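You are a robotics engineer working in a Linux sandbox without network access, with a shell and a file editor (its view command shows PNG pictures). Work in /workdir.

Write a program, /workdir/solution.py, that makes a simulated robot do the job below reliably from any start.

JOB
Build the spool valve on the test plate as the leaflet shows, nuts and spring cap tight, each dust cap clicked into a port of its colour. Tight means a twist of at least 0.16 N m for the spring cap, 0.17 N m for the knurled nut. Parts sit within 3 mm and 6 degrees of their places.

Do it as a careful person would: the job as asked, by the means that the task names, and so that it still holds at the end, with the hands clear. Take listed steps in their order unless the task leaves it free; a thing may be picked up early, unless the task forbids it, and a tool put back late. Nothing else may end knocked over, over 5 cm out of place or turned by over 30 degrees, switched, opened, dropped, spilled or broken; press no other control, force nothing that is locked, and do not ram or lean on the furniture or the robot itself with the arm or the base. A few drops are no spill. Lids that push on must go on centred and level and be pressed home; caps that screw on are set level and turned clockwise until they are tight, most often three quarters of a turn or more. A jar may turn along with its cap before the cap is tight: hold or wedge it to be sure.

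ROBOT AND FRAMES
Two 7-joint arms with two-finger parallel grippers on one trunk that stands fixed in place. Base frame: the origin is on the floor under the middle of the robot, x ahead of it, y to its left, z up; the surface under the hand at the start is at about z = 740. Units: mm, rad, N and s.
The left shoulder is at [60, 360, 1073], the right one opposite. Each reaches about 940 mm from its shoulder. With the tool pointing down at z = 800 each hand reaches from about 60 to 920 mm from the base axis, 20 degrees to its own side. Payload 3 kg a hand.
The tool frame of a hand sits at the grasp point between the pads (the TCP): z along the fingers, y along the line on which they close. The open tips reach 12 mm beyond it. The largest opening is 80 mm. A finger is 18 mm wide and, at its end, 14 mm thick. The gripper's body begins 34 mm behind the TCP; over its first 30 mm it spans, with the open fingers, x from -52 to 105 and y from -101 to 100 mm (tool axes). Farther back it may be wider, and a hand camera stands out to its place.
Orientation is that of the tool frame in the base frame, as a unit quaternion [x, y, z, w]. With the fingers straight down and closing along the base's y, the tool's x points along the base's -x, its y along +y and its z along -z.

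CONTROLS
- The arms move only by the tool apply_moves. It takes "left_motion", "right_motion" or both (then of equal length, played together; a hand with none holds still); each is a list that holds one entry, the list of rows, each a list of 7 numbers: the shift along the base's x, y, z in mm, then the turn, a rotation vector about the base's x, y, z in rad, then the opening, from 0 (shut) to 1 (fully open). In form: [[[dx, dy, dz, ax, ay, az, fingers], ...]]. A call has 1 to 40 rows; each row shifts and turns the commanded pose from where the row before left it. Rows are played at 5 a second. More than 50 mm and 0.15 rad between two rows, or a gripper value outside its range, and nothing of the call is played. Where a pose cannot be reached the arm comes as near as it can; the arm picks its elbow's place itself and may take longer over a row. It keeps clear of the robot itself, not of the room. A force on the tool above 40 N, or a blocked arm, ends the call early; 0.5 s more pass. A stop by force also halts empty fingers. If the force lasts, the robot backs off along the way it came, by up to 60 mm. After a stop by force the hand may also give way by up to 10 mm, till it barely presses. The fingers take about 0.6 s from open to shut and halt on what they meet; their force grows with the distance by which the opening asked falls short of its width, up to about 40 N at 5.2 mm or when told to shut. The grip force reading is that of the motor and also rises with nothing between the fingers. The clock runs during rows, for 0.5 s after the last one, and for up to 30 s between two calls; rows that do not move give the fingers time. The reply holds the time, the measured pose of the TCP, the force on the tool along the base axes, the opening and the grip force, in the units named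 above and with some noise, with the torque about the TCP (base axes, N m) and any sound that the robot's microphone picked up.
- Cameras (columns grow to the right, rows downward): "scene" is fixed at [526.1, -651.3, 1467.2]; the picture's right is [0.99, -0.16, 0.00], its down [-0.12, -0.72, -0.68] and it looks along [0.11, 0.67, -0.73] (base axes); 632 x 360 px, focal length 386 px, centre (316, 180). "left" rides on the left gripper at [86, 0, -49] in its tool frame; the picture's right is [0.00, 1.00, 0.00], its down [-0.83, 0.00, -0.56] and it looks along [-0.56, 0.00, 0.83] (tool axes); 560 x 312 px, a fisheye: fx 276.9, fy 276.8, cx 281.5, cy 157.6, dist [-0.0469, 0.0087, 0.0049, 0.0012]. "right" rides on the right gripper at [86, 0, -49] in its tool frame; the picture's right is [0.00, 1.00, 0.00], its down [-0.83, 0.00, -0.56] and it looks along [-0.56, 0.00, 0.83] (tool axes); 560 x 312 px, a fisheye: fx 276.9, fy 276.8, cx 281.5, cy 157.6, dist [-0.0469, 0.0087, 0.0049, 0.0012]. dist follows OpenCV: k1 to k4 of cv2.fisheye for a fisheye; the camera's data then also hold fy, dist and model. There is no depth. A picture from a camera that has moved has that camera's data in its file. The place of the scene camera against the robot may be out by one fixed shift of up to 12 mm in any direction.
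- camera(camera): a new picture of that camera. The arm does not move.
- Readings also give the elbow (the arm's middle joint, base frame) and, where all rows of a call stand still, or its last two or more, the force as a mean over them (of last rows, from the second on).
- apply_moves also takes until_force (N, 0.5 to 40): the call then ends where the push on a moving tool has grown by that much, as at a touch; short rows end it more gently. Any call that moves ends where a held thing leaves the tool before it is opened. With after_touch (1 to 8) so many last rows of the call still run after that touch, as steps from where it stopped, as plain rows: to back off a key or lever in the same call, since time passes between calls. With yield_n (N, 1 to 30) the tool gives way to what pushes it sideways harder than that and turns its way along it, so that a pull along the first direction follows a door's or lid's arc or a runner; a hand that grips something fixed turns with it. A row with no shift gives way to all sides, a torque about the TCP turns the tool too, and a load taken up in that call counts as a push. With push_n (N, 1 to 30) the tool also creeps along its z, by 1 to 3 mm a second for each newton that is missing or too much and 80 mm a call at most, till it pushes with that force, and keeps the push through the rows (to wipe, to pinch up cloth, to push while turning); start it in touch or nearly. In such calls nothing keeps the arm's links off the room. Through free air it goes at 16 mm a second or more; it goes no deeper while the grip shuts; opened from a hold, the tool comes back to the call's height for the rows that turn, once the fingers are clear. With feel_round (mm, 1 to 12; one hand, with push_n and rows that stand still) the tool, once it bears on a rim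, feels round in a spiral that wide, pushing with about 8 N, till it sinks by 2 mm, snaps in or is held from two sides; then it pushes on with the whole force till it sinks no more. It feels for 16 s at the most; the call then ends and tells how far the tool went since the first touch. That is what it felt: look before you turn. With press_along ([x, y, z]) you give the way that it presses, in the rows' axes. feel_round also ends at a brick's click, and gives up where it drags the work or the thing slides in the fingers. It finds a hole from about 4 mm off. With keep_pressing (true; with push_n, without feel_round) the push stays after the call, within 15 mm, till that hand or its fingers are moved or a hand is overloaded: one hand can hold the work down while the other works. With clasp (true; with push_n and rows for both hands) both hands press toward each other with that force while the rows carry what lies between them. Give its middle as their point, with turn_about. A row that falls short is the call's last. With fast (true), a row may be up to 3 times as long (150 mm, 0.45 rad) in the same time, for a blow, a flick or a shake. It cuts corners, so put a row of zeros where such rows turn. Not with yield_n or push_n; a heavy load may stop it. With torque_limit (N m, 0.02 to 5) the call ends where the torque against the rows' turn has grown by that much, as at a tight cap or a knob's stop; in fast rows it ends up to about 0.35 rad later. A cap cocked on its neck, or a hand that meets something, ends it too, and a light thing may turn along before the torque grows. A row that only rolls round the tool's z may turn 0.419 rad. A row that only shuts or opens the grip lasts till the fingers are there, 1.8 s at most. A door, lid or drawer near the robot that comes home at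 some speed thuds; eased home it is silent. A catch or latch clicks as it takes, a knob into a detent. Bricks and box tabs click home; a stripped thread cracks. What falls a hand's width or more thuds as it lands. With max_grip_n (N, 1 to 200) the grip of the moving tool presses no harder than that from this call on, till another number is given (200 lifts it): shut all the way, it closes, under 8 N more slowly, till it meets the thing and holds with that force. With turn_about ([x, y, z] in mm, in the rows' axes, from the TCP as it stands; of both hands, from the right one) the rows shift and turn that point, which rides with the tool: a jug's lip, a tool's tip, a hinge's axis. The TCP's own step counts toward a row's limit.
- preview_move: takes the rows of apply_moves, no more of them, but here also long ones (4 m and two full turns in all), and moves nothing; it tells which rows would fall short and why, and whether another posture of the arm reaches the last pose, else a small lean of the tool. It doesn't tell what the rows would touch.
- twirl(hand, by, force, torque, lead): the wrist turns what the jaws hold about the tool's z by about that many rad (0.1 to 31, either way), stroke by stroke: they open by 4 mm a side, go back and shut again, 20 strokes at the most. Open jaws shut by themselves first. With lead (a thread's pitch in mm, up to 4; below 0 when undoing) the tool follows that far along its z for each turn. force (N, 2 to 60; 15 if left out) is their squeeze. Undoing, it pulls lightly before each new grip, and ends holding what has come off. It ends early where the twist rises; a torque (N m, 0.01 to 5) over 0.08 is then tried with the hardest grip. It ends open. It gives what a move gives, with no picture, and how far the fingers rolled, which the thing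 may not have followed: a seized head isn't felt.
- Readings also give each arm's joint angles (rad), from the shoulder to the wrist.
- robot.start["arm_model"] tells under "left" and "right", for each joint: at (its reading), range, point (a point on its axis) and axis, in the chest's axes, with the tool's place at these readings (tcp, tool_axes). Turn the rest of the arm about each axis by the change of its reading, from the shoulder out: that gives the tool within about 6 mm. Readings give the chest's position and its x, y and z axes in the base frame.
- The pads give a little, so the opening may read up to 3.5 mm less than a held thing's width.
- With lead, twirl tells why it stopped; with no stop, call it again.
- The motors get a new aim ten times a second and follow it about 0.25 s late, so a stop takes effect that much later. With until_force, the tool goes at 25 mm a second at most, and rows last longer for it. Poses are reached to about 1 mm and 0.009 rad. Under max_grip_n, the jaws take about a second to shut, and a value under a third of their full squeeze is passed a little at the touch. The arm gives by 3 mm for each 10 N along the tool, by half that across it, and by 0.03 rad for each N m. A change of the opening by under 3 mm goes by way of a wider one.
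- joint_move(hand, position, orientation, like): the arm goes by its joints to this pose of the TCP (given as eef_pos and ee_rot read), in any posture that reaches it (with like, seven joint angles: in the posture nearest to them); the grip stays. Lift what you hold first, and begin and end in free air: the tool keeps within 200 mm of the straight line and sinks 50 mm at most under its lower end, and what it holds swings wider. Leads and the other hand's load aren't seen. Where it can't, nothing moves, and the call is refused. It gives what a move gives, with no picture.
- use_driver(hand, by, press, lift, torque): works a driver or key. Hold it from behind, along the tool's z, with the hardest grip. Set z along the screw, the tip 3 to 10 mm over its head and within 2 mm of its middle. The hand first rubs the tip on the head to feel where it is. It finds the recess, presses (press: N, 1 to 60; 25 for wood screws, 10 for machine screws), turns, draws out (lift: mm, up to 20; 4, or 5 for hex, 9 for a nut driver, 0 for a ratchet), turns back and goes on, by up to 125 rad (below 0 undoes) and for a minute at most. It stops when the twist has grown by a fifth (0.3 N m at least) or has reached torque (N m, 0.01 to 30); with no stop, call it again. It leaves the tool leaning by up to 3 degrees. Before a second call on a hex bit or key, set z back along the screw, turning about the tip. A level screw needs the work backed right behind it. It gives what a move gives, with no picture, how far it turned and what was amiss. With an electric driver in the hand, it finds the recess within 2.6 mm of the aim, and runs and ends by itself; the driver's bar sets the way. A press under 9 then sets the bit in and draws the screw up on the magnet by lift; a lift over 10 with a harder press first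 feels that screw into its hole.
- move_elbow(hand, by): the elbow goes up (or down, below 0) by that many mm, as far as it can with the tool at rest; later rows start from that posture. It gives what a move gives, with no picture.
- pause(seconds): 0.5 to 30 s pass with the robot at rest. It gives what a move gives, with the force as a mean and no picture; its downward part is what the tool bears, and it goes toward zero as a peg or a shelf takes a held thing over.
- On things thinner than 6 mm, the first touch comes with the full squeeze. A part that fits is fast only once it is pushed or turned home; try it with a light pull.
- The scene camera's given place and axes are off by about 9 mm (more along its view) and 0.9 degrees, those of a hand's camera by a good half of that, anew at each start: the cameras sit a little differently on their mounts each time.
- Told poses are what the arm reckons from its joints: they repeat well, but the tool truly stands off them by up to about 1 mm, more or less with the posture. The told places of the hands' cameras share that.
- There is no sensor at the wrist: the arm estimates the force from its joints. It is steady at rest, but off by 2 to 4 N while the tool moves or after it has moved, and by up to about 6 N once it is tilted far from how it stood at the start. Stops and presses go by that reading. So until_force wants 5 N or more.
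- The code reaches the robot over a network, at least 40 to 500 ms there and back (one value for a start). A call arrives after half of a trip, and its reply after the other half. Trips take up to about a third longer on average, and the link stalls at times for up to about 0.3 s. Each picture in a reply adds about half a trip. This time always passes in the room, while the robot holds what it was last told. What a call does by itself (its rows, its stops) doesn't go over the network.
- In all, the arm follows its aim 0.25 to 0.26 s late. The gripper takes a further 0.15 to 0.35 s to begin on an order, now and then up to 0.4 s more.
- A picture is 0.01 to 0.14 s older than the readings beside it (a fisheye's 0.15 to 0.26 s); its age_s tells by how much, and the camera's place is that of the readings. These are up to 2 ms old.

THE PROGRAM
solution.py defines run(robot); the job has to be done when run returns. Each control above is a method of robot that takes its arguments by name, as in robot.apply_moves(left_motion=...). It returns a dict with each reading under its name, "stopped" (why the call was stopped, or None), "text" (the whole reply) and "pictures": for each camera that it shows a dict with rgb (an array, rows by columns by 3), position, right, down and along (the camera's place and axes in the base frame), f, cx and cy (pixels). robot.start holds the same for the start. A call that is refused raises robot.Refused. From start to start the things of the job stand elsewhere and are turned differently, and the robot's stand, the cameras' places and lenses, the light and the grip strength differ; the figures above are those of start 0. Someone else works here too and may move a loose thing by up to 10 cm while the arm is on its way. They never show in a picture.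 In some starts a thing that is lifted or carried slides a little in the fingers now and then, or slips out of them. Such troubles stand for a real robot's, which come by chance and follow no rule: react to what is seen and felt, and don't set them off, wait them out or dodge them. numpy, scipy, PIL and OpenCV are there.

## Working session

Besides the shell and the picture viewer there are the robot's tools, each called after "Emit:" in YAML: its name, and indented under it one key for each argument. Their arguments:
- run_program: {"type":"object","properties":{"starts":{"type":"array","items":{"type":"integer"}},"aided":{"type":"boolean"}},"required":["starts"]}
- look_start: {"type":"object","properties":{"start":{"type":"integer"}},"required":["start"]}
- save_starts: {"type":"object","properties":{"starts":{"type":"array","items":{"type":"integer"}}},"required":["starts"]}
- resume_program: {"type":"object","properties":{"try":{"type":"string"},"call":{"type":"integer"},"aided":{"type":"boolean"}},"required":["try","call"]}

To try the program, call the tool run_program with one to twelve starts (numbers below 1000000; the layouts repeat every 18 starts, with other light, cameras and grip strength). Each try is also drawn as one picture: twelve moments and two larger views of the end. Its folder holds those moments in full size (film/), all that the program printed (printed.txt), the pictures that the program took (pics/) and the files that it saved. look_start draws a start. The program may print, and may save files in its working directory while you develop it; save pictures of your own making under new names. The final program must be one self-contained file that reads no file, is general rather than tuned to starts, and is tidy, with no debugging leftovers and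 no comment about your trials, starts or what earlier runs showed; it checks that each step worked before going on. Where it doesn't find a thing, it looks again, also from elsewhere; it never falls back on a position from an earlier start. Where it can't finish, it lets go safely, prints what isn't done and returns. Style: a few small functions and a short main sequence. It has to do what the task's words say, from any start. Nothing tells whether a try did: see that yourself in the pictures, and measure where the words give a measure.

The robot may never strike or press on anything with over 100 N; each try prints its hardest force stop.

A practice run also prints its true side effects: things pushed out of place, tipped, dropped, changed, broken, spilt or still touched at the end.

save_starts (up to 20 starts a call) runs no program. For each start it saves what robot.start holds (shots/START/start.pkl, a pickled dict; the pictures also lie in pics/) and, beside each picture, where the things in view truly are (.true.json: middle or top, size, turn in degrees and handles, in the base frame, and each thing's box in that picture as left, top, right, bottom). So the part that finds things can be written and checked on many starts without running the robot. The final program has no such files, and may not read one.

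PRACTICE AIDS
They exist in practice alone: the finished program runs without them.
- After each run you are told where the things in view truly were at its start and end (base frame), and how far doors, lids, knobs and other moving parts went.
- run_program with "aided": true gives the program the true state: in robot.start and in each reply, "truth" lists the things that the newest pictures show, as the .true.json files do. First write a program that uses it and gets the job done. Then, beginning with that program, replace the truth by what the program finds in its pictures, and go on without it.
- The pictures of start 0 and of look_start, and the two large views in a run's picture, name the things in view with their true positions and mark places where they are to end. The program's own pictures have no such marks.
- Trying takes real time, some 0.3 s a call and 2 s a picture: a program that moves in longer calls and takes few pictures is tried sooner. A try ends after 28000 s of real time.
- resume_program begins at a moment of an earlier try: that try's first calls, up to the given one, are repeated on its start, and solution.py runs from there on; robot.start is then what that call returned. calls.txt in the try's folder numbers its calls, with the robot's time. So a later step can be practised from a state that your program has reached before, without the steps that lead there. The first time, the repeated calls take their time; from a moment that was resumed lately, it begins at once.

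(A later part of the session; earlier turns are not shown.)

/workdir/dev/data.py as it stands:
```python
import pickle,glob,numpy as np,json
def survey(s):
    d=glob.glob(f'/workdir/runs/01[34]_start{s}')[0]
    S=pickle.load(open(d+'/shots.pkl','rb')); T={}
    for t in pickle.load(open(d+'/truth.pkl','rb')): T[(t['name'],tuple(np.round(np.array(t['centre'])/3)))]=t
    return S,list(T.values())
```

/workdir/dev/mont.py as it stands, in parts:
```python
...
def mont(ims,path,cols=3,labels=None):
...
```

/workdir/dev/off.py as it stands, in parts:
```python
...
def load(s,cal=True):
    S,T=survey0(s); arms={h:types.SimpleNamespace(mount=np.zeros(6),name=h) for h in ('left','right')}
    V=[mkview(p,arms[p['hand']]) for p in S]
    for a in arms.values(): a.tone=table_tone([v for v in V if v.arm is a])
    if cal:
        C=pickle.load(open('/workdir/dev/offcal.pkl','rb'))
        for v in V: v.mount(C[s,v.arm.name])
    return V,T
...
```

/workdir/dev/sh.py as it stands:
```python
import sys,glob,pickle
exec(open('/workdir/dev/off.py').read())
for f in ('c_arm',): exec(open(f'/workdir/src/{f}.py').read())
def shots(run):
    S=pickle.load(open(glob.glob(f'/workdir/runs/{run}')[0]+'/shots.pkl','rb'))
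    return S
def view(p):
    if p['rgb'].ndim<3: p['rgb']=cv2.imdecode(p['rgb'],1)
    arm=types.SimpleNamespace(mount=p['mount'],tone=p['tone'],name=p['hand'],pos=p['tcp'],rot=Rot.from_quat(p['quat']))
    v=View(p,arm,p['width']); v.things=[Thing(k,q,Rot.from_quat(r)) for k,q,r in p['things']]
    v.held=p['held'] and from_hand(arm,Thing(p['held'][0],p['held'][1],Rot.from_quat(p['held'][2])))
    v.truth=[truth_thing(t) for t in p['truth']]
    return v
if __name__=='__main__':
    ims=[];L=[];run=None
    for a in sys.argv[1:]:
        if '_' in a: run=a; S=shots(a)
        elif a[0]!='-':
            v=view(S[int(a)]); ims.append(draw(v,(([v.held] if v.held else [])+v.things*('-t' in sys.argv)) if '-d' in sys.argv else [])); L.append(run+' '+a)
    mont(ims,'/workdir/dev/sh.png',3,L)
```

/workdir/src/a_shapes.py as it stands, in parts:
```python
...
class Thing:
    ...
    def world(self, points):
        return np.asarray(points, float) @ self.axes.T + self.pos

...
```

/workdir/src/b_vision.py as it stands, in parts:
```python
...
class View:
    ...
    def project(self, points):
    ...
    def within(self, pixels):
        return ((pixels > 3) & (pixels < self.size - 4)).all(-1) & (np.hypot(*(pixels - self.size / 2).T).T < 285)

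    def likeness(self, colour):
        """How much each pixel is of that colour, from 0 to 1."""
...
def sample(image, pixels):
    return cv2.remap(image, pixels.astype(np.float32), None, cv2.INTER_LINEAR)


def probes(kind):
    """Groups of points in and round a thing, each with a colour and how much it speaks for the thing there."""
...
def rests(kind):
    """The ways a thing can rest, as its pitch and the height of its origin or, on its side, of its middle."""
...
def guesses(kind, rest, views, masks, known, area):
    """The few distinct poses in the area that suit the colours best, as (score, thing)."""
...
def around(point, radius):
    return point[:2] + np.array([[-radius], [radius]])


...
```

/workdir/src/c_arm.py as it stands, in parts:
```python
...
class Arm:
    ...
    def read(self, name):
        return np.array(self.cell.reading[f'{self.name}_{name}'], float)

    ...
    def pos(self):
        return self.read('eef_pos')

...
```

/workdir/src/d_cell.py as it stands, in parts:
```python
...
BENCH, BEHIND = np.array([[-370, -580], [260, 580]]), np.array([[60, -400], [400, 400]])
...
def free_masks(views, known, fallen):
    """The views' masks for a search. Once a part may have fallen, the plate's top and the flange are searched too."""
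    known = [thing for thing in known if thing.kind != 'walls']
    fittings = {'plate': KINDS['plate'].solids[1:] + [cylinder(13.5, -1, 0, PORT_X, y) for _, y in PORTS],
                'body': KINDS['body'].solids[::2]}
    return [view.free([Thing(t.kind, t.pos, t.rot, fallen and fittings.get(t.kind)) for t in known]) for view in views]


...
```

```bash
cd /workdir; grep '#760 ' runs/022_start6/log.txt | cut -c380-900; echo; grep -h 'joint_move' runs/02[12]*/log.txt | grep -v '\[\]$' | sed 's/{.*}//' | cut -c1-400; echo; grep -c joint_move runs/02[12]*/log.txt | tr '\n' ' '
```

```text
 ['stopped (right hand): the force on the tool passed its limit at 40 N (the readings are from after the stop)']


1501s/2045/227 #760   > joint_move  r [679.2 -40.8 912.7] F [1.7, 0.4, -0.9] T -0.04 w 30.90 ['stopped (right hand): the force on the tool passed its limit at 40 N (the readings are from after the stop)']
804s/1058/148 #395   > joint_move  r [ 399.8 -389.8 1060.2] F [1.0, 1.9, 1.0] T -0.12 w 33.10 ['hardest press of base, trunk or arm so far: 44 N']
808s/1062/148 #397   > joint_move  l [436.1  18.4 959.9] F [0.2, 0.7, -0.4] T -0.05 w 33.00 ['hardest press of base, trunk or arm so far: 44 N']
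818s/1072/148 #402   > joint_move  l [438.9  25.1 960.2] F [3.4, 0.5, -1.0] T 0.03 w 33.00 ['hardest press of base, trunk or arm so far: 44 N']
827s/1083/148 #407   > joint_move  l [444.3  21.4 960.1] F [1.2, 0.5, -0.9] T 0.01 w 33.00 ['hardest press of base, trunk or arm so far: 44 N']
848s/1112/157 #413   > joint_move  l [440.8  23.8 960.4] F [3.8, 0.0, -4.0] T 0.03 w 33.00 ['hardest press of base, trunk or arm so far: 44 N']
897s/1177/159 #444   > joint_move  l [ 399.3  390.  1060.4] F [-0.3, 0.3, -0.4] T 0.01 w 32.70 ['hardest press of base, trunk or arm so far: 44 N']
901s/1182/159 #447   > joint_move  r [ 495.1 -329.8  960. ] F [1.3, 1.9, 2.4] T 0.00 w 33.10 ['hardest press of base, trunk or arm so far: 44 N']
970s/1282/170 #484   > joint_move  r [440.9  21.1 959.9] F [0.5, 1.2, -1.0] T -0.25 w 32.50 ['hardest press of base, trunk or arm so far: 44 N']
1022s/1344/172 #514   > joint_move  r [ 399.5 -390.4 1060.5] F [1.4, 2.3, 0.7] T -0.10 w 32.70 ['hardest press of base, trunk or arm so far: 44 N']
1028s/1348/172 #517   > joint_move  l [692.9 351.1 959.7] F [0.2, 0.3, -0.3] T 0.04 w 36.70 ['hardest press of base, trunk or arm so far: 44 N']
1069s/1391/174 #543   > joint_move  l [ 399.5  389.6 1059.8] F [0.2, 1.5, -1.0] T 0.07 w 37.00 ['hardest press of base, trunk or arm so far: 44 N']
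1112s/1442/174 #572   > joint_move  l [ 399.8  389.8 1059.9] F [0.2, -0.9, 0.4] T 0.07 w 37.00 ['hardest press of base, trunk or arm so far: 44 N']
1117s/1446/174 #574   > joint_move  r [ 400.7 -389.9 1059.8] F [1.3, 1.4, 0.1] T 0.01 w 32.70 ['hardest press of base, trunk or arm so far: 44 N']
1140s/1478/192 #576   > joint_move  l [704.9 156.4 959.8] F [0.1, 0.8, 0.2] T -0.11 w 37.00 ['hardest press of base, trunk or arm so far: 44 N']
1149s/1486/192 #581   > joint_move  l [706.5 162.8 959.6] F [1.4, 2.9, -1.0] T -0.02 w 37.00 ['hardest press of base, trunk or arm so far: 44 N']
1158s/1495/192 #586   > joint_move  l [711.7 160.6 959.9] F [1.5, -0.2, 0.3] T -0.04 w 37.00 ['hardest press of base, trunk or arm so far: 44 N']
1182s/1537/205 #592   > joint_move  l [708.  159.7 960. ] F [0.9, 0.8, -0.6] T 0.00 w 37.00 ['hardest press of base, trunk or arm so far: 44 N']
1241s/1610/207 #627   > joint_move  l [491.3 283.5 960. ] F [1.1, 0.1, -2.0] T -0.07 w 30.70 ['hardest press of base, trunk or arm so far: 44 N']
1288s/1658/209 #656   > joint_move  l [647.3  18.9 959.5] F [1.8, 1.1, 0.6] T -0.28 w 31.00 ['hardest press of base, trunk or arm so far: 44 N']
1297s/1665/209 #661   > joint_move  l [649.6  25.2 960. ] F [2.1, 0.3, 1.3] T 0.00 w 31.00 ['hardest press of base, trunk or arm so far: 44 N']
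1306s/1672/209 #666   > joint_move  l [654.7  21.7 960.1] F [-0.3, 0.6, 0.0] T -0.08 w 31.00 ['hardest press of base, trunk or arm so far: 44 N']
1324s/1696/217 #672   > joint_move  l [650.8  20.7 959.8] F [2.3, 0.9, 0.2] T -0.04 w 31.00 ['hardest press of base, trunk or arm so far: 44 N']
1370s/1744/219 #696   > joint_move  l [ 399.7  390.5 1059.8] F [4.1, 1.0, -0.4] T -0.21 w 30.60 ['hardest press of base, trunk or arm so far: 44 N']
1377s/1748/219 #699   > joint_move  r [ 707.6 -143.6  959.8] F [-0.6, 2.7, -0.5] T -0.06 w 37.70 ['hardest press of base, trunk or arm so far: 44 N']
1421s/1787/220 #727   > joint_move  r [ 399.5 -390.1 1059.8] F [0.8, 3.1, -0.4] T -0.01 w 38.00 ['hardest press of base, trunk or arm so far: 44 N']
1463s/1829/221 #756   > joint_move  l [ 399.8  389.7 1059.9] F [2.7, 0.9, -1.0] T -0.07 w 30.60 ['hardest press of base, trunk or arm so far: 44 N']
1467s/1833/221 #758   > joint_move  r [ 399.6 -389.8 1059.7] F [2.1, 0.4, 1.0] T 0.00 w 38.00 ['hardest press of base, trunk or arm so far: 44 N']
1482s/1853/231 #760   > joint_move  r [ 670.5 -126.6  959.6] F [0.1, 1.5, -1.3] T -0.03 w 38.00 ['hardest press of base, trunk or arm so far: 44 N']
1493s/1863/231 #765   > joint_move  r [ 671.5 -132.9  960.2] F [-0.5, 3.2, -1.1] T -0.13 w 38.00 ['hardest press of base, trunk or arm so far: 44 N']
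1503s/1872/231 #770   > joint_move  r [ 677.4 -130.8  960.4] F [0.6, 2.5, 0.7] T -0.05 w 38.00 ['hardest press of base, trunk or arm so far: 44 N']
1524s/1895/239 #776   > joint_move  r [ 677.6 -134.3  959.9] F [1.7, 3.2, 0.9] T 0.24 w 38.00 ['hardest press of base, trunk or arm so far: 44 N']
1568s/1944/242 #797   > joint_move  r [ 400.  -390.3 1060.1] F [0.2, 3.1, -0.9] T -0.13 w 38.20 ['hardest press of base, trunk or arm so far: 44 N']
1572s/1946/242 #799   > joint_move  l [436.6  19.2 959.6] F [1.7, 0.1, -2.2] T -0.08 w 30.60 ['hardest press of base, trunk or arm so far: 44 N']
1582s/1954/242 #804   > joint_move  l [440.4  24.8 959.9] F [1.7, 0.4, -1.4] T -0.05 w 30.60 ['hardest press of base, trunk or arm so far: 44 N']
1591s/1961/242 #809   > joint_move  l [444.6  20.3 960. ] F [2.8, 1.1, -2.3] T -0.06 w 30.60 ['hardest press of base, trunk or arm so far: 44 N']
1614s/1993/253 #815   > joint_move  l [431.6  14.9 959.3] F [2.4, 1.7, -0.9] T -0.26 w 37.60 ['hardest press of base, trunk or arm so far: 44 N']
1634s/2015/259 #825   > joint_move  l [ 399.7  389.9 1060.3] F [3.4, 0.5, -2.4] T -0.04 w 37.60 ['hardest press of base, trunk or arm so far: 44 N']
1640s/2019/259 #828   > joint_move  r [429.6  16.  960.1] F [1.0, 2.9, 2.4] T -0.23 w 38.20 ['hardest press of base, trunk or arm so far: 44 N']
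1676s/2048/260 #849   > joint_move  r [ 399.6 -390.6 1060.2] F [1.2, 1.4, 2.5] T -0.11 w 38.00 ['hardest press of base, trunk or arm so far: 45 N']
1680s/2050/260 #851   > joint_move  l [436.8  19.2 960.1] F [1.0, 2.0, 0.5] T -0.05 w 37.60 ['hardest press of base, trunk or arm so far: 45 N']
1690s/2056/260 #856   > joint_move  l [440.   24.5 960.1] F [1.9, 0.7, -0.2] T -0.02 w 37.60 ['hardest press of base, trunk or arm so far: 45 N']
1699s/2063/260 #861   > joint_move  l [444.9  21.2 960.1] F [3.8, 0.4, -0.7] T -0.09 w 37.60 ['hardest press of base, trunk or arm so far: 45 N']
1720s/2085/270 #867   > joint_move  l [441.1  23.7 960.4] F [2.6, -1.3, -2.2] T -0.15 w 37.60 ['hardest press of base, trunk or arm so far: 45 N']
1772s/2128/273 #901   > joint_move  l [581.4 231.2 960.1] F [1.7, -0.3, -0.4] T -0.02 w 29.00 ['hardest press of base, trunk or arm so far: 45 N']
1821s/2164/275 #933   > joint_move  l [ 400.2  389.9 1060.1] F [2.7, -1.7, -0.9] T -0.18 w 28.70 ['hardest press of base, trunk or arm so far: 45 N']
1826s/2168/275 #936   > joint_move  r [ 355.7 -233.2  960. ] F [0.0, 3.4, 1.4] T -0.02 w 51.90 ['hardest press of base, trunk or arm so far: 45 N']
1970s/2309/278 #963   > joint_move  r [ 464.9 -236.4  960.3] F [-0.8, 2.0, -1.1] T -0.13 w 27.90 ['hardest press of base, trunk or arm so far: 45 N']
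2025s/2366/283 #994   > joint_move  r [ 399.8 -390.1 1059.9] F [0.9, 4.0, 1.8] T -0.03 w 27.70 ['hardest press of base, trunk or arm so far: 45 N']
2030s/2370/283 #997   > joint_move  l [537.7 135.7 959.5] F [0.3, 2.3, 0.6] T 0.01 w 28.70 ['hardest press of base, trunk or arm so far: 45 N']
2083s/2425/285 #1032   > joint_move  l [557.3  33.2 960.5] F [-1.3, 0.5, -1.1] T -0.12 w 28.10 ['hardest press of base, trunk or arm so far: 45 N']
2092s/2433/285 #1037   > joint_move  l [572.4  71.7 960.4] F [1.3, 0.1, -0.8] T 0.00 w 28.10 ['hardest press of base, trunk or arm so far: 45 N']
2101s/2442/285 #1042   > joint_move  l [662.8  58.5 966.8] F [-0.7, 2.0, 1.1] T 0.01 w 28.10 ['hardest press of base, trunk or arm so far: 45 N']
2120s/2467/297 #1047   > joint_move  l [580.7  45.8 960.2] F [0.6, 0.7, -1.6] T -0.05 w 28.10 ['hardest press of base, trunk or arm so far: 45 N']
2172s/2518/300 #1081   > joint_move  l [ 399.4  390.3 1060.4] F [3.2, -0.3, -2.6] T -0.08 w 27.60 ['hardest press of base, trunk or arm so far: 45 N']
2178s/2522/300 #1084   > joint_move  r [ 637.1 -361.2  959.5] F [-1.7, 1.5, 0.1] T -0.09 w 27.70 ['hardest press of base, trunk or arm so far: 45 N']
2229s/2568/305 #1113   > joint_move  r [ 400.2 -390.4 1060.4] F [1.5, 1.5, -2.2] T -0.11 w 27.80 ['hardest press of base, trunk or arm so far: 45 N']
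2235s/2572/305 #1116   > joint_move  l [731.9  61.  959.5] F [1.4, 0.5, -0.3] T -0.10 w 27.60 ['hardest press of base, trunk or arm so far: 45 N']
2294s/2616/309 #1150   > joint_move  l [ 400.   390.8 1060.4] F [3.7, -2.0, 1.2] T -0.18 w 28.50 ['hardest press of base, trunk or arm so far: 45 N']

runs/021_start10/log.txt:24 runs/021_start11/log.txt:19 runs/021_start12/log.txt:6 runs/021_start13/log.txt:7 runs/021_start14/log.txt:14 runs/021_start15/log.txt:26 runs/021_start2/log.txt:16 runs/021_start5/log.txt:4 runs/021_start6/log.txt:12 runs/021_start9/log.txt:4 runs/022_start10/log.txt:59 runs/022_start12/log.txt:63 runs/022_start13/log.txt:108 runs/022_start14/log.txt:76 runs/022_start2/log.txt:76 runs/022_start5/log.txt:79 runs/022_start6/log.txt:64 runs/022_start9/log.txt:105 
```

```bash
cd /workdir; awk -F's/' '$1>=560 && $1<=810' runs/022_start14/log.txt | grep -v ' found \|joint_move' | cut -c1-260; echo; awk -F's/' '$1>=480 && $1<=790' runs/022_start9/log.txt | grep -v ' found \|joint_move' | cut -c1-260
```

```text
579s/871/161 #333    sighting nut [-0.14  0.12  0.  ] edges 0.53 colour 0.71
579s/871/161 #333 [64] above nut [ 523.52 -176.05  740.2 ] yaw -146.6 tilt 0.0 err [-1.48 -0.05  0.2 ] tilt 0 yaw 35.0
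586s/879/161 #339 [65] close nut [ 523.53 -175.93  740.06] yaw -146.6 tilt 0.0 err [-1.47  0.07  0.06] tilt 0 yaw 35.0
587s/881/161 #340 shut [-0.25  0.16 17.34] 0.0 32.4
587s/881/161 #340 TROUBLE the fingers did not shut on the nut
675s/1005/182 #394 [80] examined nut [485.29 -92.82 740.  ] yaw -75.7 tilt 0.0 err [-0.71 -0.82  0.  ] tilt 0 yaw 37.0 score 0.93 next [(np.float64(0.93), np.float64(1.0), 67), (np.float64(0.92), np.float64(1.0), -23)]
675s/1018/191 #394 STEP nut [485.29 -92.82 740.  ] up True right y-8 p0 > y100 p0 at [649.86 -21.83 775.12] cost 4.2
696s/1036/191 #400    sighting nut [0.09 0.18 0.  ] edges 0.51 colour 0.00
696s/1037/191 #400 TROUBLE the nut is not where it was
781s/1152/210 #452 [96] examined nut [485.22 -92.98 740.  ] yaw 64.4 tilt 0.0 err [-0.78 -0.98  0.  ] tilt 0 yaw 37.0 score 0.93 next [(np.float64(0.93), np.float64(1.0), -180), (np.float64(0.89), np.float64(1.0), 179)]
781s/1164/220 #452 STEP nut [485.22 -92.98 740.  ] up True right y-8 p0 > y100 p0 at [649.86 -21.83 775.12] cost 3.9
803s/1181/220 #458    sighting nut [-0.03  0.09  0.  ] edges 0.51 colour 0.00
803s/1181/220 #458 TROUBLE the nut is not where it was

488s/678/88 #248 [48] examined nut [446.6   16.48 752.2 ] yaw 136.7 tilt 90.0 err [-0.22  0.97 -0.8 ] tilt 90 yaw 47.0 score 0.79 next [(np.float64(0.73), np.float64(0.6), -180), (np.float64(0.73), np.float64(0.6), 113)]
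488s/682/92 #248 ASIDE nut [446.6   16.48 752.2 ] up False left y-43 p37 > y-105 p-53 at [440.56  20.97 740.38] cost 3.5
509s/696/93 #254    sighting nut [ 0.04 -0.35  0.  ] edges 0.57 colour 0.06
509s/696/93 #254 TROUBLE the nut is not where it was
616s/823/117 #306 [64] examined nut [446.52  16.62 752.2 ] yaw 137.2 tilt 90.0 err [-0.34  1.06 -0.8 ] tilt 90 yaw 47.0 score 0.79 next [(np.float64(0.73), np.float64(0.6), 94), (np.float64(0.73), np.float64(0.6), 177)]
616s/827/121 #306 ASIDE nut [446.52  16.62 752.2 ] up False left y-43 p37 > y-105 p-53 at [440.56  20.97 740.38] cost 4.0
635s/846/121 #312    sighting nut [ 0.24 -0.44  0.  ] edges 0.57 colour 0.06
635s/846/121 #312 TROUBLE the nut is not where it was
740s/990/144 #364 [80] examined nut [446.26  16.42 752.2 ] yaw 136.0 tilt 90.0 err [-0.5   0.97 -0.8 ] tilt 90 yaw 47.0 score 0.79 next [(np.float64(0.75), np.float64(0.6), 95), (np.float64(0.74), np.float64(0.6), 95)]
740s/994/147 #364 ASIDE nut [446.26  16.42 752.2 ] up False right y136 p-53 > y75 p37 at [440.56  20.97 740.38] cost 3.7
763s/1012/147 #372    sighting nut [-0.46 -0.94  0.  ] edges 0.46 colour 0.94
763s/1012/147 #372 [81] above nut [445.8   15.47 752.44] yaw 136.6 tilt 90.0 err [-1.01 -0.03 -0.56] tilt 90 yaw 47.0
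771s/1021/147 #377 [82] close nut [445.85  15.34 752.4 ] yaw 136.3 tilt 90.0 err [-0.94 -0.13 -0.6 ] tilt 90 yaw 47.0
777s/1027/147 #382 shut [ 5.75  0.44 16.29] 24.1 28.5
790s/1046/148 #389   >  {'until_force': 6} r [440.4  17.1 764.4] F [2.0, 1.5, 3.1] T 0.16 w 24.10 ['the right forearm leant on something, up to 45 N', 'hardest press of base, trunk or arm so far: 44 N', 'stopped in row 5 (right hand): the arm was blocked (fore
```

```bash
cd /workdir; export OMP_NUM_THREADS=1; python3 dev/sh.py 022_start14 81 97 022_start9 49 65 81 82; grep -E '^(38[2-9]|39[0-1]) ' runs/022_start9/joints.txt | sed 's/ l \[.* r \[/ r [/' | cut -c1-200; grep -h 'leant' runs/022_start9/log.txt | cut -c1-330 | head -12
```

```text
382 apply_moves r [434.  27. 758.] y136 p-53 el [ 333. -225. 1191.] q [ 0.25  1.03  0.89  1.95 -1.6   1.65 -0.38]
383 apply_moves r [434.  27. 766.] y136 p-53 el [ 331. -227. 1197.] q [ 0.24  1.01  0.9   1.96 -1.59  1.65 -0.39]
384 apply_moves r [440.  17. 766.] y75 p37 el [ 354. -501. 1087.] q [-0.67  1.4   1.06  2.24 -2.13  0.46  0.55]
385 apply_moves r [440.  16. 766.] y75 p37 el [ 354. -501. 1088.] q [-0.67  1.4   1.05  2.24 -2.11  0.45  0.53]
386 apply_moves r [439.  17. 766.] y75 p37 el [ 354. -501. 1087.] q [-0.67  1.4   1.05  2.24 -2.11  0.45  0.53]
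387 apply_moves r [439.  17. 766.] y75 p37 el [ 354. -501. 1087.] q [-0.67  1.4   1.06  2.24 -2.13  0.47  0.55]
388 apply_moves r [439.  16. 765.] y75 p37 el [ 354. -502. 1086.] q [-0.67  1.4   1.05  2.24 -2.13  0.45  0.54]
389 apply_moves r [440.  17. 764.] y75 p37 el [ 354. -501. 1085.] q [-0.67  1.41  1.05  2.23 -2.13  0.45  0.54]
390 apply_moves r [440.  17. 765.] y75 p37 el [ 354. -501. 1085.] q [-0.67  1.41  1.05  2.23 -2.13  0.45  0.54]
391 pause r [440.  17. 764.] y75 p37 el [ 354. -501. 1085.] q [-0.67  1.41  1.05  2.23 -2.13  0.45  0.54]
790s/1046/148 #389   >  {'until_force': 6} r [440.4  17.1 764.4] F [2.0, 1.5, 3.1] T 0.16 w 24.10 ['the right forearm leant on something, up to 45 N', 'hardest press of base, trunk or arm so far: 44 N', 'stopped in row 5 (right hand): the arm was blocked (forearm on something outside)']
1658s/2035/260 #838   >  {} r [439.1  15.8 765. ] F [3.4, 2.4, -0.1] T 0.12 w 27.90 ['the right forearm leant on something, up to 25 N', 'hardest press of base, trunk or arm so far: 44 N']
1659s/2036/260 #839   >  {} r [439.4  14.8 763.5] F [2.3, 2.8, -0.1] T 0.07 w 27.90 ['the right forearm leant on something, up to 24 N', 'hardest press of base, trunk or arm so far: 44 N']
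1660s/2037/260 #840   >  {} r [439.3  14.8 763.5] F [2.2, 2.8, 0.0] T 0.06 w 27.90 ['the right forearm leant on something, up to 18 N', 'hardest press of base, trunk or arm so far: 44 N']
1662s/2038/260 #841   >  {} r [438.2  14.  763.7] F [2.3, 3.9, 0.0] T 0.04 w 27.90 ['the right forearm leant on something, up to 18 N', 'hardest press of base, trunk or arm so far: 44 N']
1663s/2039/260 #842   >  {} r [439.1  14.3 763.7] F [1.7, 3.3, -0.3] T -0.04 w 27.90 ['the right forearm leant on something, up to 17 N', 'hardest press of base, trunk or arm so far: 44 N']
1664s/2041/260 #843   >  {'until_force': 6} r [439.4  16.  764.4] F [2.0, 3.9, -1.0] T 0.01 w 27.90 ['the right forearm leant on something, up to 46 N', 'hardest press of base, trunk or arm so far: 45 N', 'stopped in row 4 (right hand): the arm was blocked (forearm on something outside)']
1666s/2042/260 #844   >  {} r [440.3  16.1 764.8] F [1.5, 3.8, -0.8] T -0.05 w 38.00 ['the right forearm leant on something, up to 13 N', 'hardest press of base, trunk or arm so far: 45 N']
1667s/2042/260 #845   > pause {} r [440.3  16.1 764.8] F [1.5, 3.8, -0.8] T -0.05 w 38.00 ['the right forearm leant on something, up to 12 N', 'hardest press of base, trunk or arm so far: 45 N']
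1668s/2043/260 #846   >  {} r [439.8  15.2 772.6] F [1.1, 3.4, -2.0] T -0.09 w 38.00 ['the right forearm leant on something, up to 12 N', 'hardest press of base, trunk or arm so far: 45 N']
```

View /workdir/dev/sh.png

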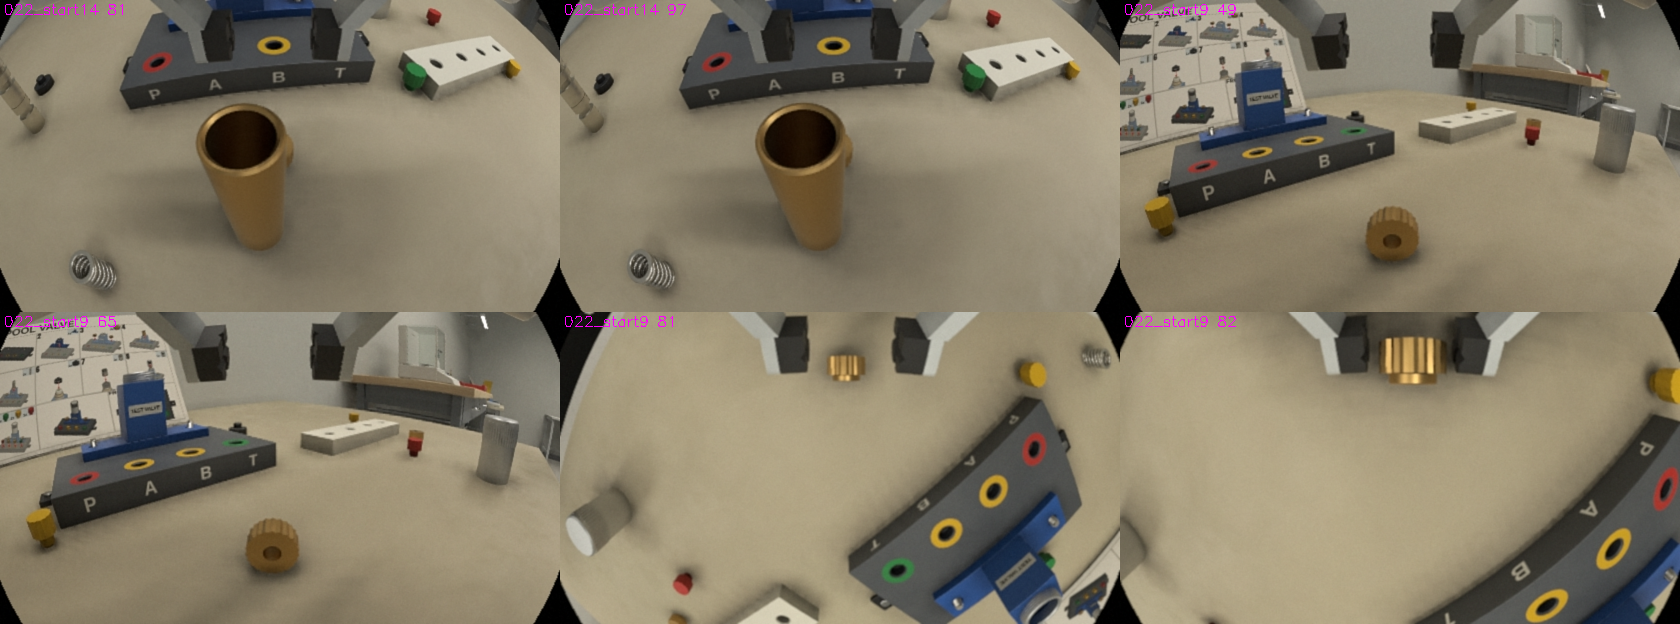

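```bash
cd /workdir; export OMP_NUM_THREADS=1; grep -B12 'did not get to .*None' runs/022_start9/log.txt runs/022_start13/log.txt | grep 'ASIDE\|TROUBLE' | cut -c1-200; for r in 9 13; do for n in $(grep 'did not get to .*None' runs/022_start$r/log.txt | sed 's/.*#\([0-9]*\) .*/\1/'); do grep -E "^($((n-1))|$n) " runs/022_start$r/joints.txt | sed 's/ r \[.*//' | cut -c1-200; done; done; python3 - <<'E'
import pickle,numpy as np
s=pickle.load(open('/workdir/shots/0/start.pkl','rb'))
m=s['arm_model']; 
for k in m: 
    print(k, type(m[k]))
print(m['right'])
E
cat dev/off.py
```

```text
runs/022_start9/log.txt-1594s/1981/252 #812 ASIDE seat [439.79   5.75 754.4 ] up False left y-45 p37 > y-105 p-53 at [440.56  20.97 740.38] cost 3.9
runs/022_start9/log.txt:1619s/1998/253 #819 TROUBLE the left arm did not get to [432.  14. 804.]: None
runs/022_start13/log.txt-499s/744/119 #294 ASIDE yellow [492.8   33.14 749.7 ] up False left y-46 p37 > y-105 p-53 at [481.76  40.52 740.17] cost 3.9
runs/022_start13/log.txt:525s/766/120 #309 TROUBLE the left arm did not get to [482.  43. 760.]: None
runs/022_start13/log.txt-527s/778/125 #313 ASIDE yellow [492.8   33.14 749.7 ] up False left y-46 p37 > y-105 p-53 at [481.76  40.52 740.17] cost 3.7
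runs/022_start13/log.txt:547s/798/126 #328 TROUBLE the left arm did not get to [483.  44. 760.]: None
runs/022_start13/log.txt-549s/809/131 #332 ASIDE yellow [492.8   33.14 749.7 ] up False left y-46 p37 > y-105 p-53 at [481.76  40.52 740.17] cost 3.1
runs/022_start13/log.txt:568s/829/131 #347 TROUBLE the left arm did not get to [483.  44. 760.]: None
819 apply_moves l [432.  13. 836.] y-45 p37 el [ 215.  224. 1327.] q [ 0.72  0.43  0.02  2.65 -0.05 -0.58 -0.01]
309 apply_moves l [484.  42. 797.] y-46 p36 el [ 285.  265. 1290.] q [ 0.3   0.59  0.29  2.53 -0.04 -0.57 -0.26]
328 apply_moves l [485.  43. 796.] y-46 p36 el [ 290.  272. 1288.] q [ 0.25  0.61  0.35  2.53  0.02 -0.57 -0.33]
347 apply_moves l [484.  43. 797.] y-45 p36 el [ 286.  267. 1290.] q [ 0.29  0.6   0.31  2.53 -0.01 -0.57 -0.29]
left <class 'dict'>
right <class 'dict'>
{'at': [0.22759, -0.25918, 0.15516, 2.34049, 0.04573, 1.05767, 0.35465], 'range': [[-2.86234, 2.86234], [-1.72788, 1.72788], [-2.86234, 2.86234], [0.10472, 3.03687], [-2.86234, 2.86234], [-0.57596, 3.12414], [-3.64774, 2.07694]], 'point': [[60.0, -360.0, 0.0], [60.0, -360.0, 0.0], [-18.9, -378.3, 305.5], [55.0, -348.1, 326.3], [405.3, -214.1, 209.6], [405.3, -214.1, 209.6], [487.8, -183.4, 102.6]], 'axis': [[0.0, 0.0, 1.0], [-0.2257, 0.9742, 0.0], [-0.2496, -0.0578, 0.9666], [-0.3685, 0.9288, -0.0396], [0.8168, 0.3031, -0.4909], [-0.3478, 0.9376, 0.0002], [0.0, 0.0003, -1.0]], 'slides': [False, False, False, False, False, False, False], 'tcp': [487.8, -183.4, 2.6], 'tool_axes': [[-1.0, -0.0005, 0.0], [-0.0005, 1.0, 0.0003], [0.0, 0.0003, -1.0]]}
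import sys,time; sys.path.insert(0,'/workdir/dev')
exec(open('/workdir/src/a_shapes.py').read()); exec(open('/workdir/src/b_vision.py').read())
def trace(*a): pass
def detail(*a): trace(*a)
from data import *; from data import survey as survey0; from mont import mont
import types,os
np.set_printoptions(precision=2, suppress=True, linewidth=170)
NAMES={'valve body':'body','bronze sleeve':'sleeve','passed spool':'spool','spring seat':'seat','coil spring':'spring','spring cap':'cap','knurled nut':'nut','red dust cap':'red','yellow dust cap':'yellow','green dust cap':'green','plug holder':'holder','leaflet':'leaflet'}
PL={s:np.array([round(x[6]/50)*50+.5,round((x[7]+30)/50)*50-30,765.]) for (s,h),x in pickle.load(open('/workdir/dev/cal18.pkl','rb')).items()}
def mkview(p,arm):
    arm.pos=np.array(p['tcp']); arm.rot=Rot.from_quat(p['quat']); return View(p,arm,p['width'])
def table_tone(views):
    G=np.stack(np.meshgrid(np.arange(380,800,10.),np.arange(-450,420,10.),[740.]),-1).reshape(1,-1,3)
    return np.median(np.vstack([sample(v.tones,v.project(G))[v.within(v.project(G))] for v in views]),0)
def load(s,cal=True):
    S,T=survey0(s); arms={h:types.SimpleNamespace(mount=np.zeros(6),name=h) for h in ('left','right')}
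    V=[mkview(p,arms[p['hand']]) for p in S]
    for a in arms.values(): a.tone=table_tone([v for v in V if v.arm is a])
    if cal:
        C=pickle.load(open('/workdir/dev/offcal.pkl','rb'))
        for v in V: v.mount(C[s,v.arm.name])
    return V,T
def truth_thing(t):
    k=NAMES[t['name']]; c=np.array(t['centre'])
    if k=='leaflet': return Thing(k,c+turned(t['yaw']+90).apply([-96.5,0,-132]),turned(t['yaw']+90,36))
    return Thing(k,c-UP*t['size'][2]/2,turned(t['yaw']+90))
def draw(v,things):
    im=v.picture['rgb'].copy()
    for t in things:
        for p in v.project(t.outline(v.eye)[0]):
            if v.within(p): im[int(round(p[1])),int(round(p[0]))]=(255,0,255)
    return im[::-1,::-1]
```

```bash
cd /workdir; export OMP_NUM_THREADS=1; cat > dev/tmp.py <<'E'
import sys; sys.argv=['x']
exec(open('/workdir/dev/sh.py').read().split("if __name__")[0])
for run,idx in (('022_start9',[49,65,81,82,46,47,48]),('022_start14',[64,65])):
    S=shots(run)
    for i in idx:
        v=view(S[i])
        for t in v.truth:
            if t.kind=='nut' and np.linalg.norm(t.middle-v.eye)<250:
                pts=t.world(probes('nut')[0][0]); px=v.project(pts)
                if v.within(px).all(): 
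                    c=sample(v.tones,px[None])[0]-v.arm.tone
                    print(run,i,np.median(c,0).round(2),c.std(0).round(2), sample(v.likeness('brass'),px[None]).mean().round(2))
S=shots('022_start9'); print([(k,p.round()) for k,p,q in S[82]['things']])
E
python3 dev/tmp.py
```

```text
022_start9 49 [-0.68  0.21  0.46] [0.19 0.01 0.04] 0.24
022_start9 65 [-0.66  0.21  0.44] [0.19 0.02 0.04] 0.25
022_start9 81 [-0.4   0.17  0.37] [0.24 0.02 0.06] 0.76
022_start9 82 [-0.51  0.16  0.38] [0.3  0.02 0.06] 0.8
022_start9 46 [-0.42  0.17  0.35] [0.13 0.01 0.04] 0.91
022_start9 47 [-0.46  0.17  0.36] [0.23 0.02 0.03] 0.82
022_start9 48 [-0.6   0.19  0.36] [0.07 0.01 0.04] 0.71
022_start14 64 [-0.28 -0.    0.01] [0.23 0.09 0.18] 0.16
022_start14 64 [-0.42  0.16  0.34] [0.42 0.06 0.09] 0.84
022_start14 65 [-0.64  0.21  0.46] [0.6  0.07 0.07] 0.32
[('plate', array([651.,  21., 765.])), ('walls', array([651.,  21., 765.])), ('leaflet', array([866.,  72., 741.])), ('holder', array([ 561., -254.,  740.])), ('body', array([651.,  21., 765.])), ('sleeve', array([693., 351., 740.])), ('red', array([ 465., -236.,  740.])), ('green', array([732.,  61., 740.])), ('yellow', array([ 637., -361.,  740.])), ('yellow', array([537., 136., 740.])), ('cap', array([ 356., -233.,  740.])), ('spool', array([491., 283., 740.])), ('nut', array([ 495., -330.,  740.])), ('seat', array([ 708., -144.,  740.])), ('spring', array([581., 230., 740.])), ('nut', array([446.,  16., 752.]))]
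```

```bash
cd /workdir; export OMP_NUM_THREADS=1; awk -F's/' '$1>=895 && $1<=1012' runs/022_start2/log.txt | grep -v 'joint_move' | cut -c1-220; python3 dev/sh.py -d 022_start5 75 76 77 022_start10 32 33 34 022_start2 96 97 98
```

```text
902s/1226/162 #504 DROPPED spool [607.81  24.22 802.71]
902s/1226/162 #504 TROUBLE the left arm did not get to [651. -30. 969.]: dropped
956s/1296/163 #544 [98] found red [ 643.1  -392.05  740.  ] yaw -103.6 tilt 0.0 err [ 0.1  -1.05  0.  ] tilt 0 yaw -15.0 1.13 True False
956s/1297/165 #544 [98] found green [ 507.84 -247.93  740.  ] yaw 106.7 tilt 0.0 err [-0.16 -0.93  0.  ] tilt 0 yaw 140.0 1.07 True False
956s/1299/167 #544 [98] found yellow [ 666.52 -147.09  740.  ] yaw 35.0 tilt 0.0 err [ 0.52 -0.09  0.  ] tilt 0 yaw -139.0 1.06 True False
956s/1301/168 #544 [98] found yellow [483.2  -82.94 740.  ] yaw -30.9 tilt 0.0 err [ 0.2  -0.94  0.  ] tilt 0 yaw -87.0 1.04 True False
956s/1303/171 #544 [98] found cap [ 720.9  -196.22  740.  ] yaw 23.5 tilt 0.0 err [-0.1  -1.22 -1.  ] tilt 0 yaw -6.0 0.74 True False
956s/1306/174 #544 [98] found seat [ 537.84 -132.3   740.  ] yaw 19.4 tilt 0.0 err [-0.16 -1.3  -0.75] tilt 0 yaw -31.0 0.92 True False
956s/1308/175 #544 [98] found spring [653.06 319.9  740.  ] yaw 137.4 tilt 0.0 err [-0.94 -0.1  -0.15] tilt 0 yaw -125.0 0.70 True False
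1010s/1363/177 #575 [108] found red [ 643.07 -391.98  740.  ] yaw -158.7 tilt 0.0 err [ 0.07 -0.98  0.  ] tilt 0 yaw -15.0 1.12 True False
1010s/1365/178 #575 [108] found green [ 508.12 -248.08  740.  ] yaw 1.0 tilt 0.0 err [ 0.12 -1.08  0.  ] tilt 0 yaw 140.0 1.09 True False
1010s/1367/180 #575 [108] found yellow [ 666.42 -147.27  740.  ] yaw 28.4 tilt 0.0 err [ 0.42 -0.27  0.  ] tilt 0 yaw -139.0 1.05 True False
1010s/1369/182 #575 [108] found yellow [483.12 -82.93 740.  ] yaw -13.1 tilt 0.0 err [ 0.12 -0.93  0.  ] tilt 0 yaw -87.0 1.05 True False
1010s/1373/187 #575 [108] found cap [ 721.13 -196.28  740.  ] yaw -31.8 tilt 0.0 err [ 0.13 -1.28 -1.  ] tilt 0 yaw -6.0 0.74 True False
1010s/1378/191 #575 [108] found seat [ 538.15 -131.99  740.  ] yaw 48.6 tilt 0.0 err [ 0.15 -0.99 -0.75] tilt 0 yaw -31.0 0.88 True False
1010s/1379/192 #575 [108] found spring [653.73 319.68 740.  ] yaw 120.5 tilt 0.0 err [-0.27 -0.32 -0.15] tilt 0 yaw -125.0 0.72 True False
1010s/1388/201 #575 TROUBLE the spool is not to be had
```

View /workdir/dev/sh.png

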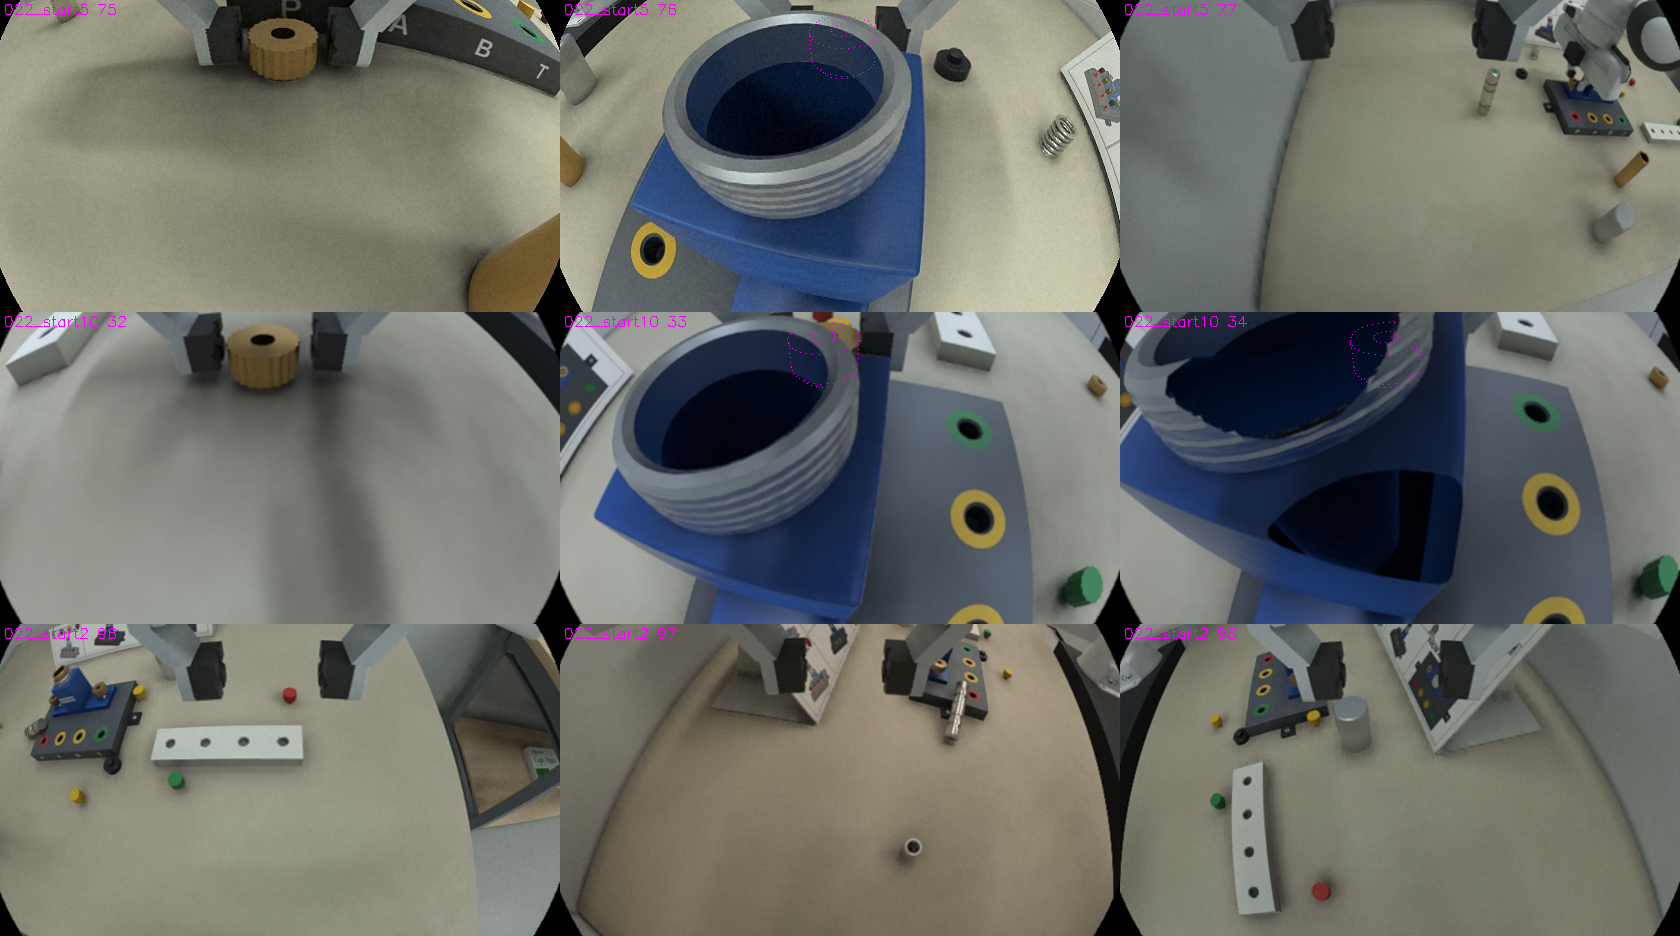

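```bash
cd /workdir; export OMP_NUM_THREADS=1; cat dev/o8.py; cat > dev/tmp.py <<'E'
import sys; sys.argv=['x']
exec(open('/workdir/dev/sh.py').read().split("if __name__")[0]); exec(open('/workdir/src/d_cell.py').read())
def trace(*a): print(*a)
S=shots('022_start2')
V=[view(S[i]) for i in range(89,99)]
T=[t for s in S[89:99] for t in s['truth'] if 'spool' in t['name']][0]; print(T)
known=[t for t in view(S[100]).things if t.kind not in ('spool','seat','spring')] 
print([t.kind for t in known])
m=free_masks(V,known,True)
for rest in rests('spool'):
    print(rest,[(round(s,2),t.middle.round(),round(t.yaw)) for s,t in guesses('spool',rest,V,m,known,known[0].pos[:2]+BENCH)])
    print('  near',[(round(s,2),t.middle.round(),round(t.yaw)) for s,t in guesses('spool',rest,V,m,known,around(np.array(T['centre']),20))])
ims=[]
for v in V:
    p=v.project(np.array(T['centre'],float))
    if v.within(p):
        im=v.picture['rgb']; l=(v.likeness('polished')*255).astype(np.uint8); g=(v.likeness('green')*255).astype(np.uint8)
        x,y=p.astype(int); pad=lambda a: cv2.copyMakeBorder(a,60,60,60,60,0)[y:y+120,x:x+120]
        ims.append(cv2.resize(np.hstack([pad(im),np.dstack([pad(l),np.maximum(pad(l),pad(g)),pad(l)])]),None,fx=2.3,fy=2.3))
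mont(ims,'/workdir/dev/sh.png',3,['']*len(ims))
E
python3 dev/tmp.py
```

```text
import re
exec(open('/workdir/dev/sh.py').read().split("if __name__")[0]); exec(open('/workdir/src/d_cell.py').read())
def cases(pat):
    for d in sorted(glob.glob(f'/workdir/runs/{pat}')):
        for l in open(d+'/log.txt'):
            if m:=re.search(r'\[(\d+)\] examined (\w+) \[(.*?)\].*\] tilt (\d+) yaw',l): yield d.split('/')[-1],int(m[1]),m[2],np.array(m[3].split(),float),int(m[4])
def job(c):
    global trace
    run,n,kind,pos,tilt=c; S=shots(run); V=[view(p) for p in S[n-2:n+1]]; t0=time.time()
    th=V[-1].things; part=min([t for t in th if t.kind==kind],key=lambda t:np.linalg.norm(t.pos-pos)); known=without(th,part)
    O=[]; trace=lambda *a:O.append(a)
    F=find(kind,V,known,free_masks(V,known,True),around(part.middle,45),True)
    T=[t for p in S[n-2:n+1] for t in p['truth'] if NAMES[t['name']]==kind]; tr=min(T,key=lambda t:np.linalg.norm(t['centre']-part.middle))
    tl=lambda t:np.degrees(np.arccos(t.axes[2,2].clip(-1,1)))
    if not F: return f'{run} {n} {kind} NONE tilt {tilt}',True
    s,t=F[0]; e=np.linalg.norm(t.middle-tr['centre']); dt=abs(tl(t)-tilt); dt=min(dt,abs(180-tl(t)-tilt)) if kind in('sleeve','spring') else dt
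    rival=[(s2,round(tl(t2)),round(wrap(t2.yaw-t.yaw))) for s2,t2 in F if t2.axes[:,2]@t.axes[:,2]<.97 and (kind not in('sleeve','spring') or t2.axes[:,2]@t.axes[:,2]>-.97)][:1]
    return f'{run[4:]} {n} {kind} true {tilt} est {tl(t):.0f} err {e:.1f} score {s:.2f} '+''.join(f'rival {s-r[0]:.2f} t{r[1]} dy{r[2]}' for r in rival)+f' {time.time()-t0:.0f}s', e>3 or dt>4 or tilt%90>2 or bool(rival and s-rival[0][0]<.03)
if __name__=='__main__':
  from multiprocessing import Pool
  n=0
  with Pool(2) as P:
    for o,odd in P.imap(job,[c for c in cases(sys.argv[1]) if len(sys.argv)<3 or c[2] in sys.argv[2:]]):
        n+=1
        if odd: print(o,flush=True)
  print(n,'cases')
{'name': 'passed spool', 'centre': [611.0, 96.0, 767.0], 'size': [22.0, 22.0, 100.0], 'yaw': 151.0, 'tilt': 109, 'foot_top_z': [736.0, 798.0]}
['plate', 'walls', 'leaflet', 'holder', 'body', 'nut', 'nut', 'sleeve', 'red', 'green', 'yellow', 'yellow', 'cap']
(0, 0) [(np.float64(0.17), array([335., 522., 790.]), 59), (np.float64(0.16), array([309., 515., 790.]), 159), (np.float64(0.11), array([718., 443., 790.]), -9), (np.float64(0.09), array([446., 491., 790.]), 111)]
  near [(np.float64(0.14), array([605., 113., 790.]), 28), (np.float64(0.1), array([621.,  77., 796.]), 62), (np.float64(0.09), array([621.,  77., 796.]), -40)]
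(90, np.float64(11.0)) [(np.float64(0.19), array([614., 101., 751.]), -75), (np.float64(0.15), array([331., 500., 751.]), 46), (np.float64(0.11), array([374., 475., 751.]), -69), (np.float64(0.09), array([719., 509., 751.]), 146)]
  near [(np.float64(0.19), array([612.,  94., 758.]), 106), (np.float64(0.19), array([614.,  94., 758.]), 110), (np.float64(0.19), array([615., 101., 751.]), -74)]
(70, np.float64(27.5)) [(np.float64(0.22), array([317., 546., 768.]), 0), (np.float64(0.16), array([410., 549., 768.]), 4), (np.float64(0.14), array([386., 475., 768.]), 107), (np.float64(0.11), array([367., 534., 768.]), -20)]
  near [(np.float64(0.18), array([601., 100., 768.]), -97), (np.float64(0.12), array([596., 114., 768.]), 116)]
(110, np.float64(27.5)) [(np.float64(0.21), array([319., 550., 768.]), 27), (np.float64(0.13), array([723., 517., 768.]), 67), (np.float64(0.12), array([317., 501., 768.]), -15), (np.float64(0.12), array([377., 494., 768.]), 81)]
  near [(np.float64(0.17), array([603., 105., 768.]), 83), (np.float64(0.14), array([631., 115., 768.]), 165), (np.float64(0.11), array([613., 116., 768.]), -172)]
```

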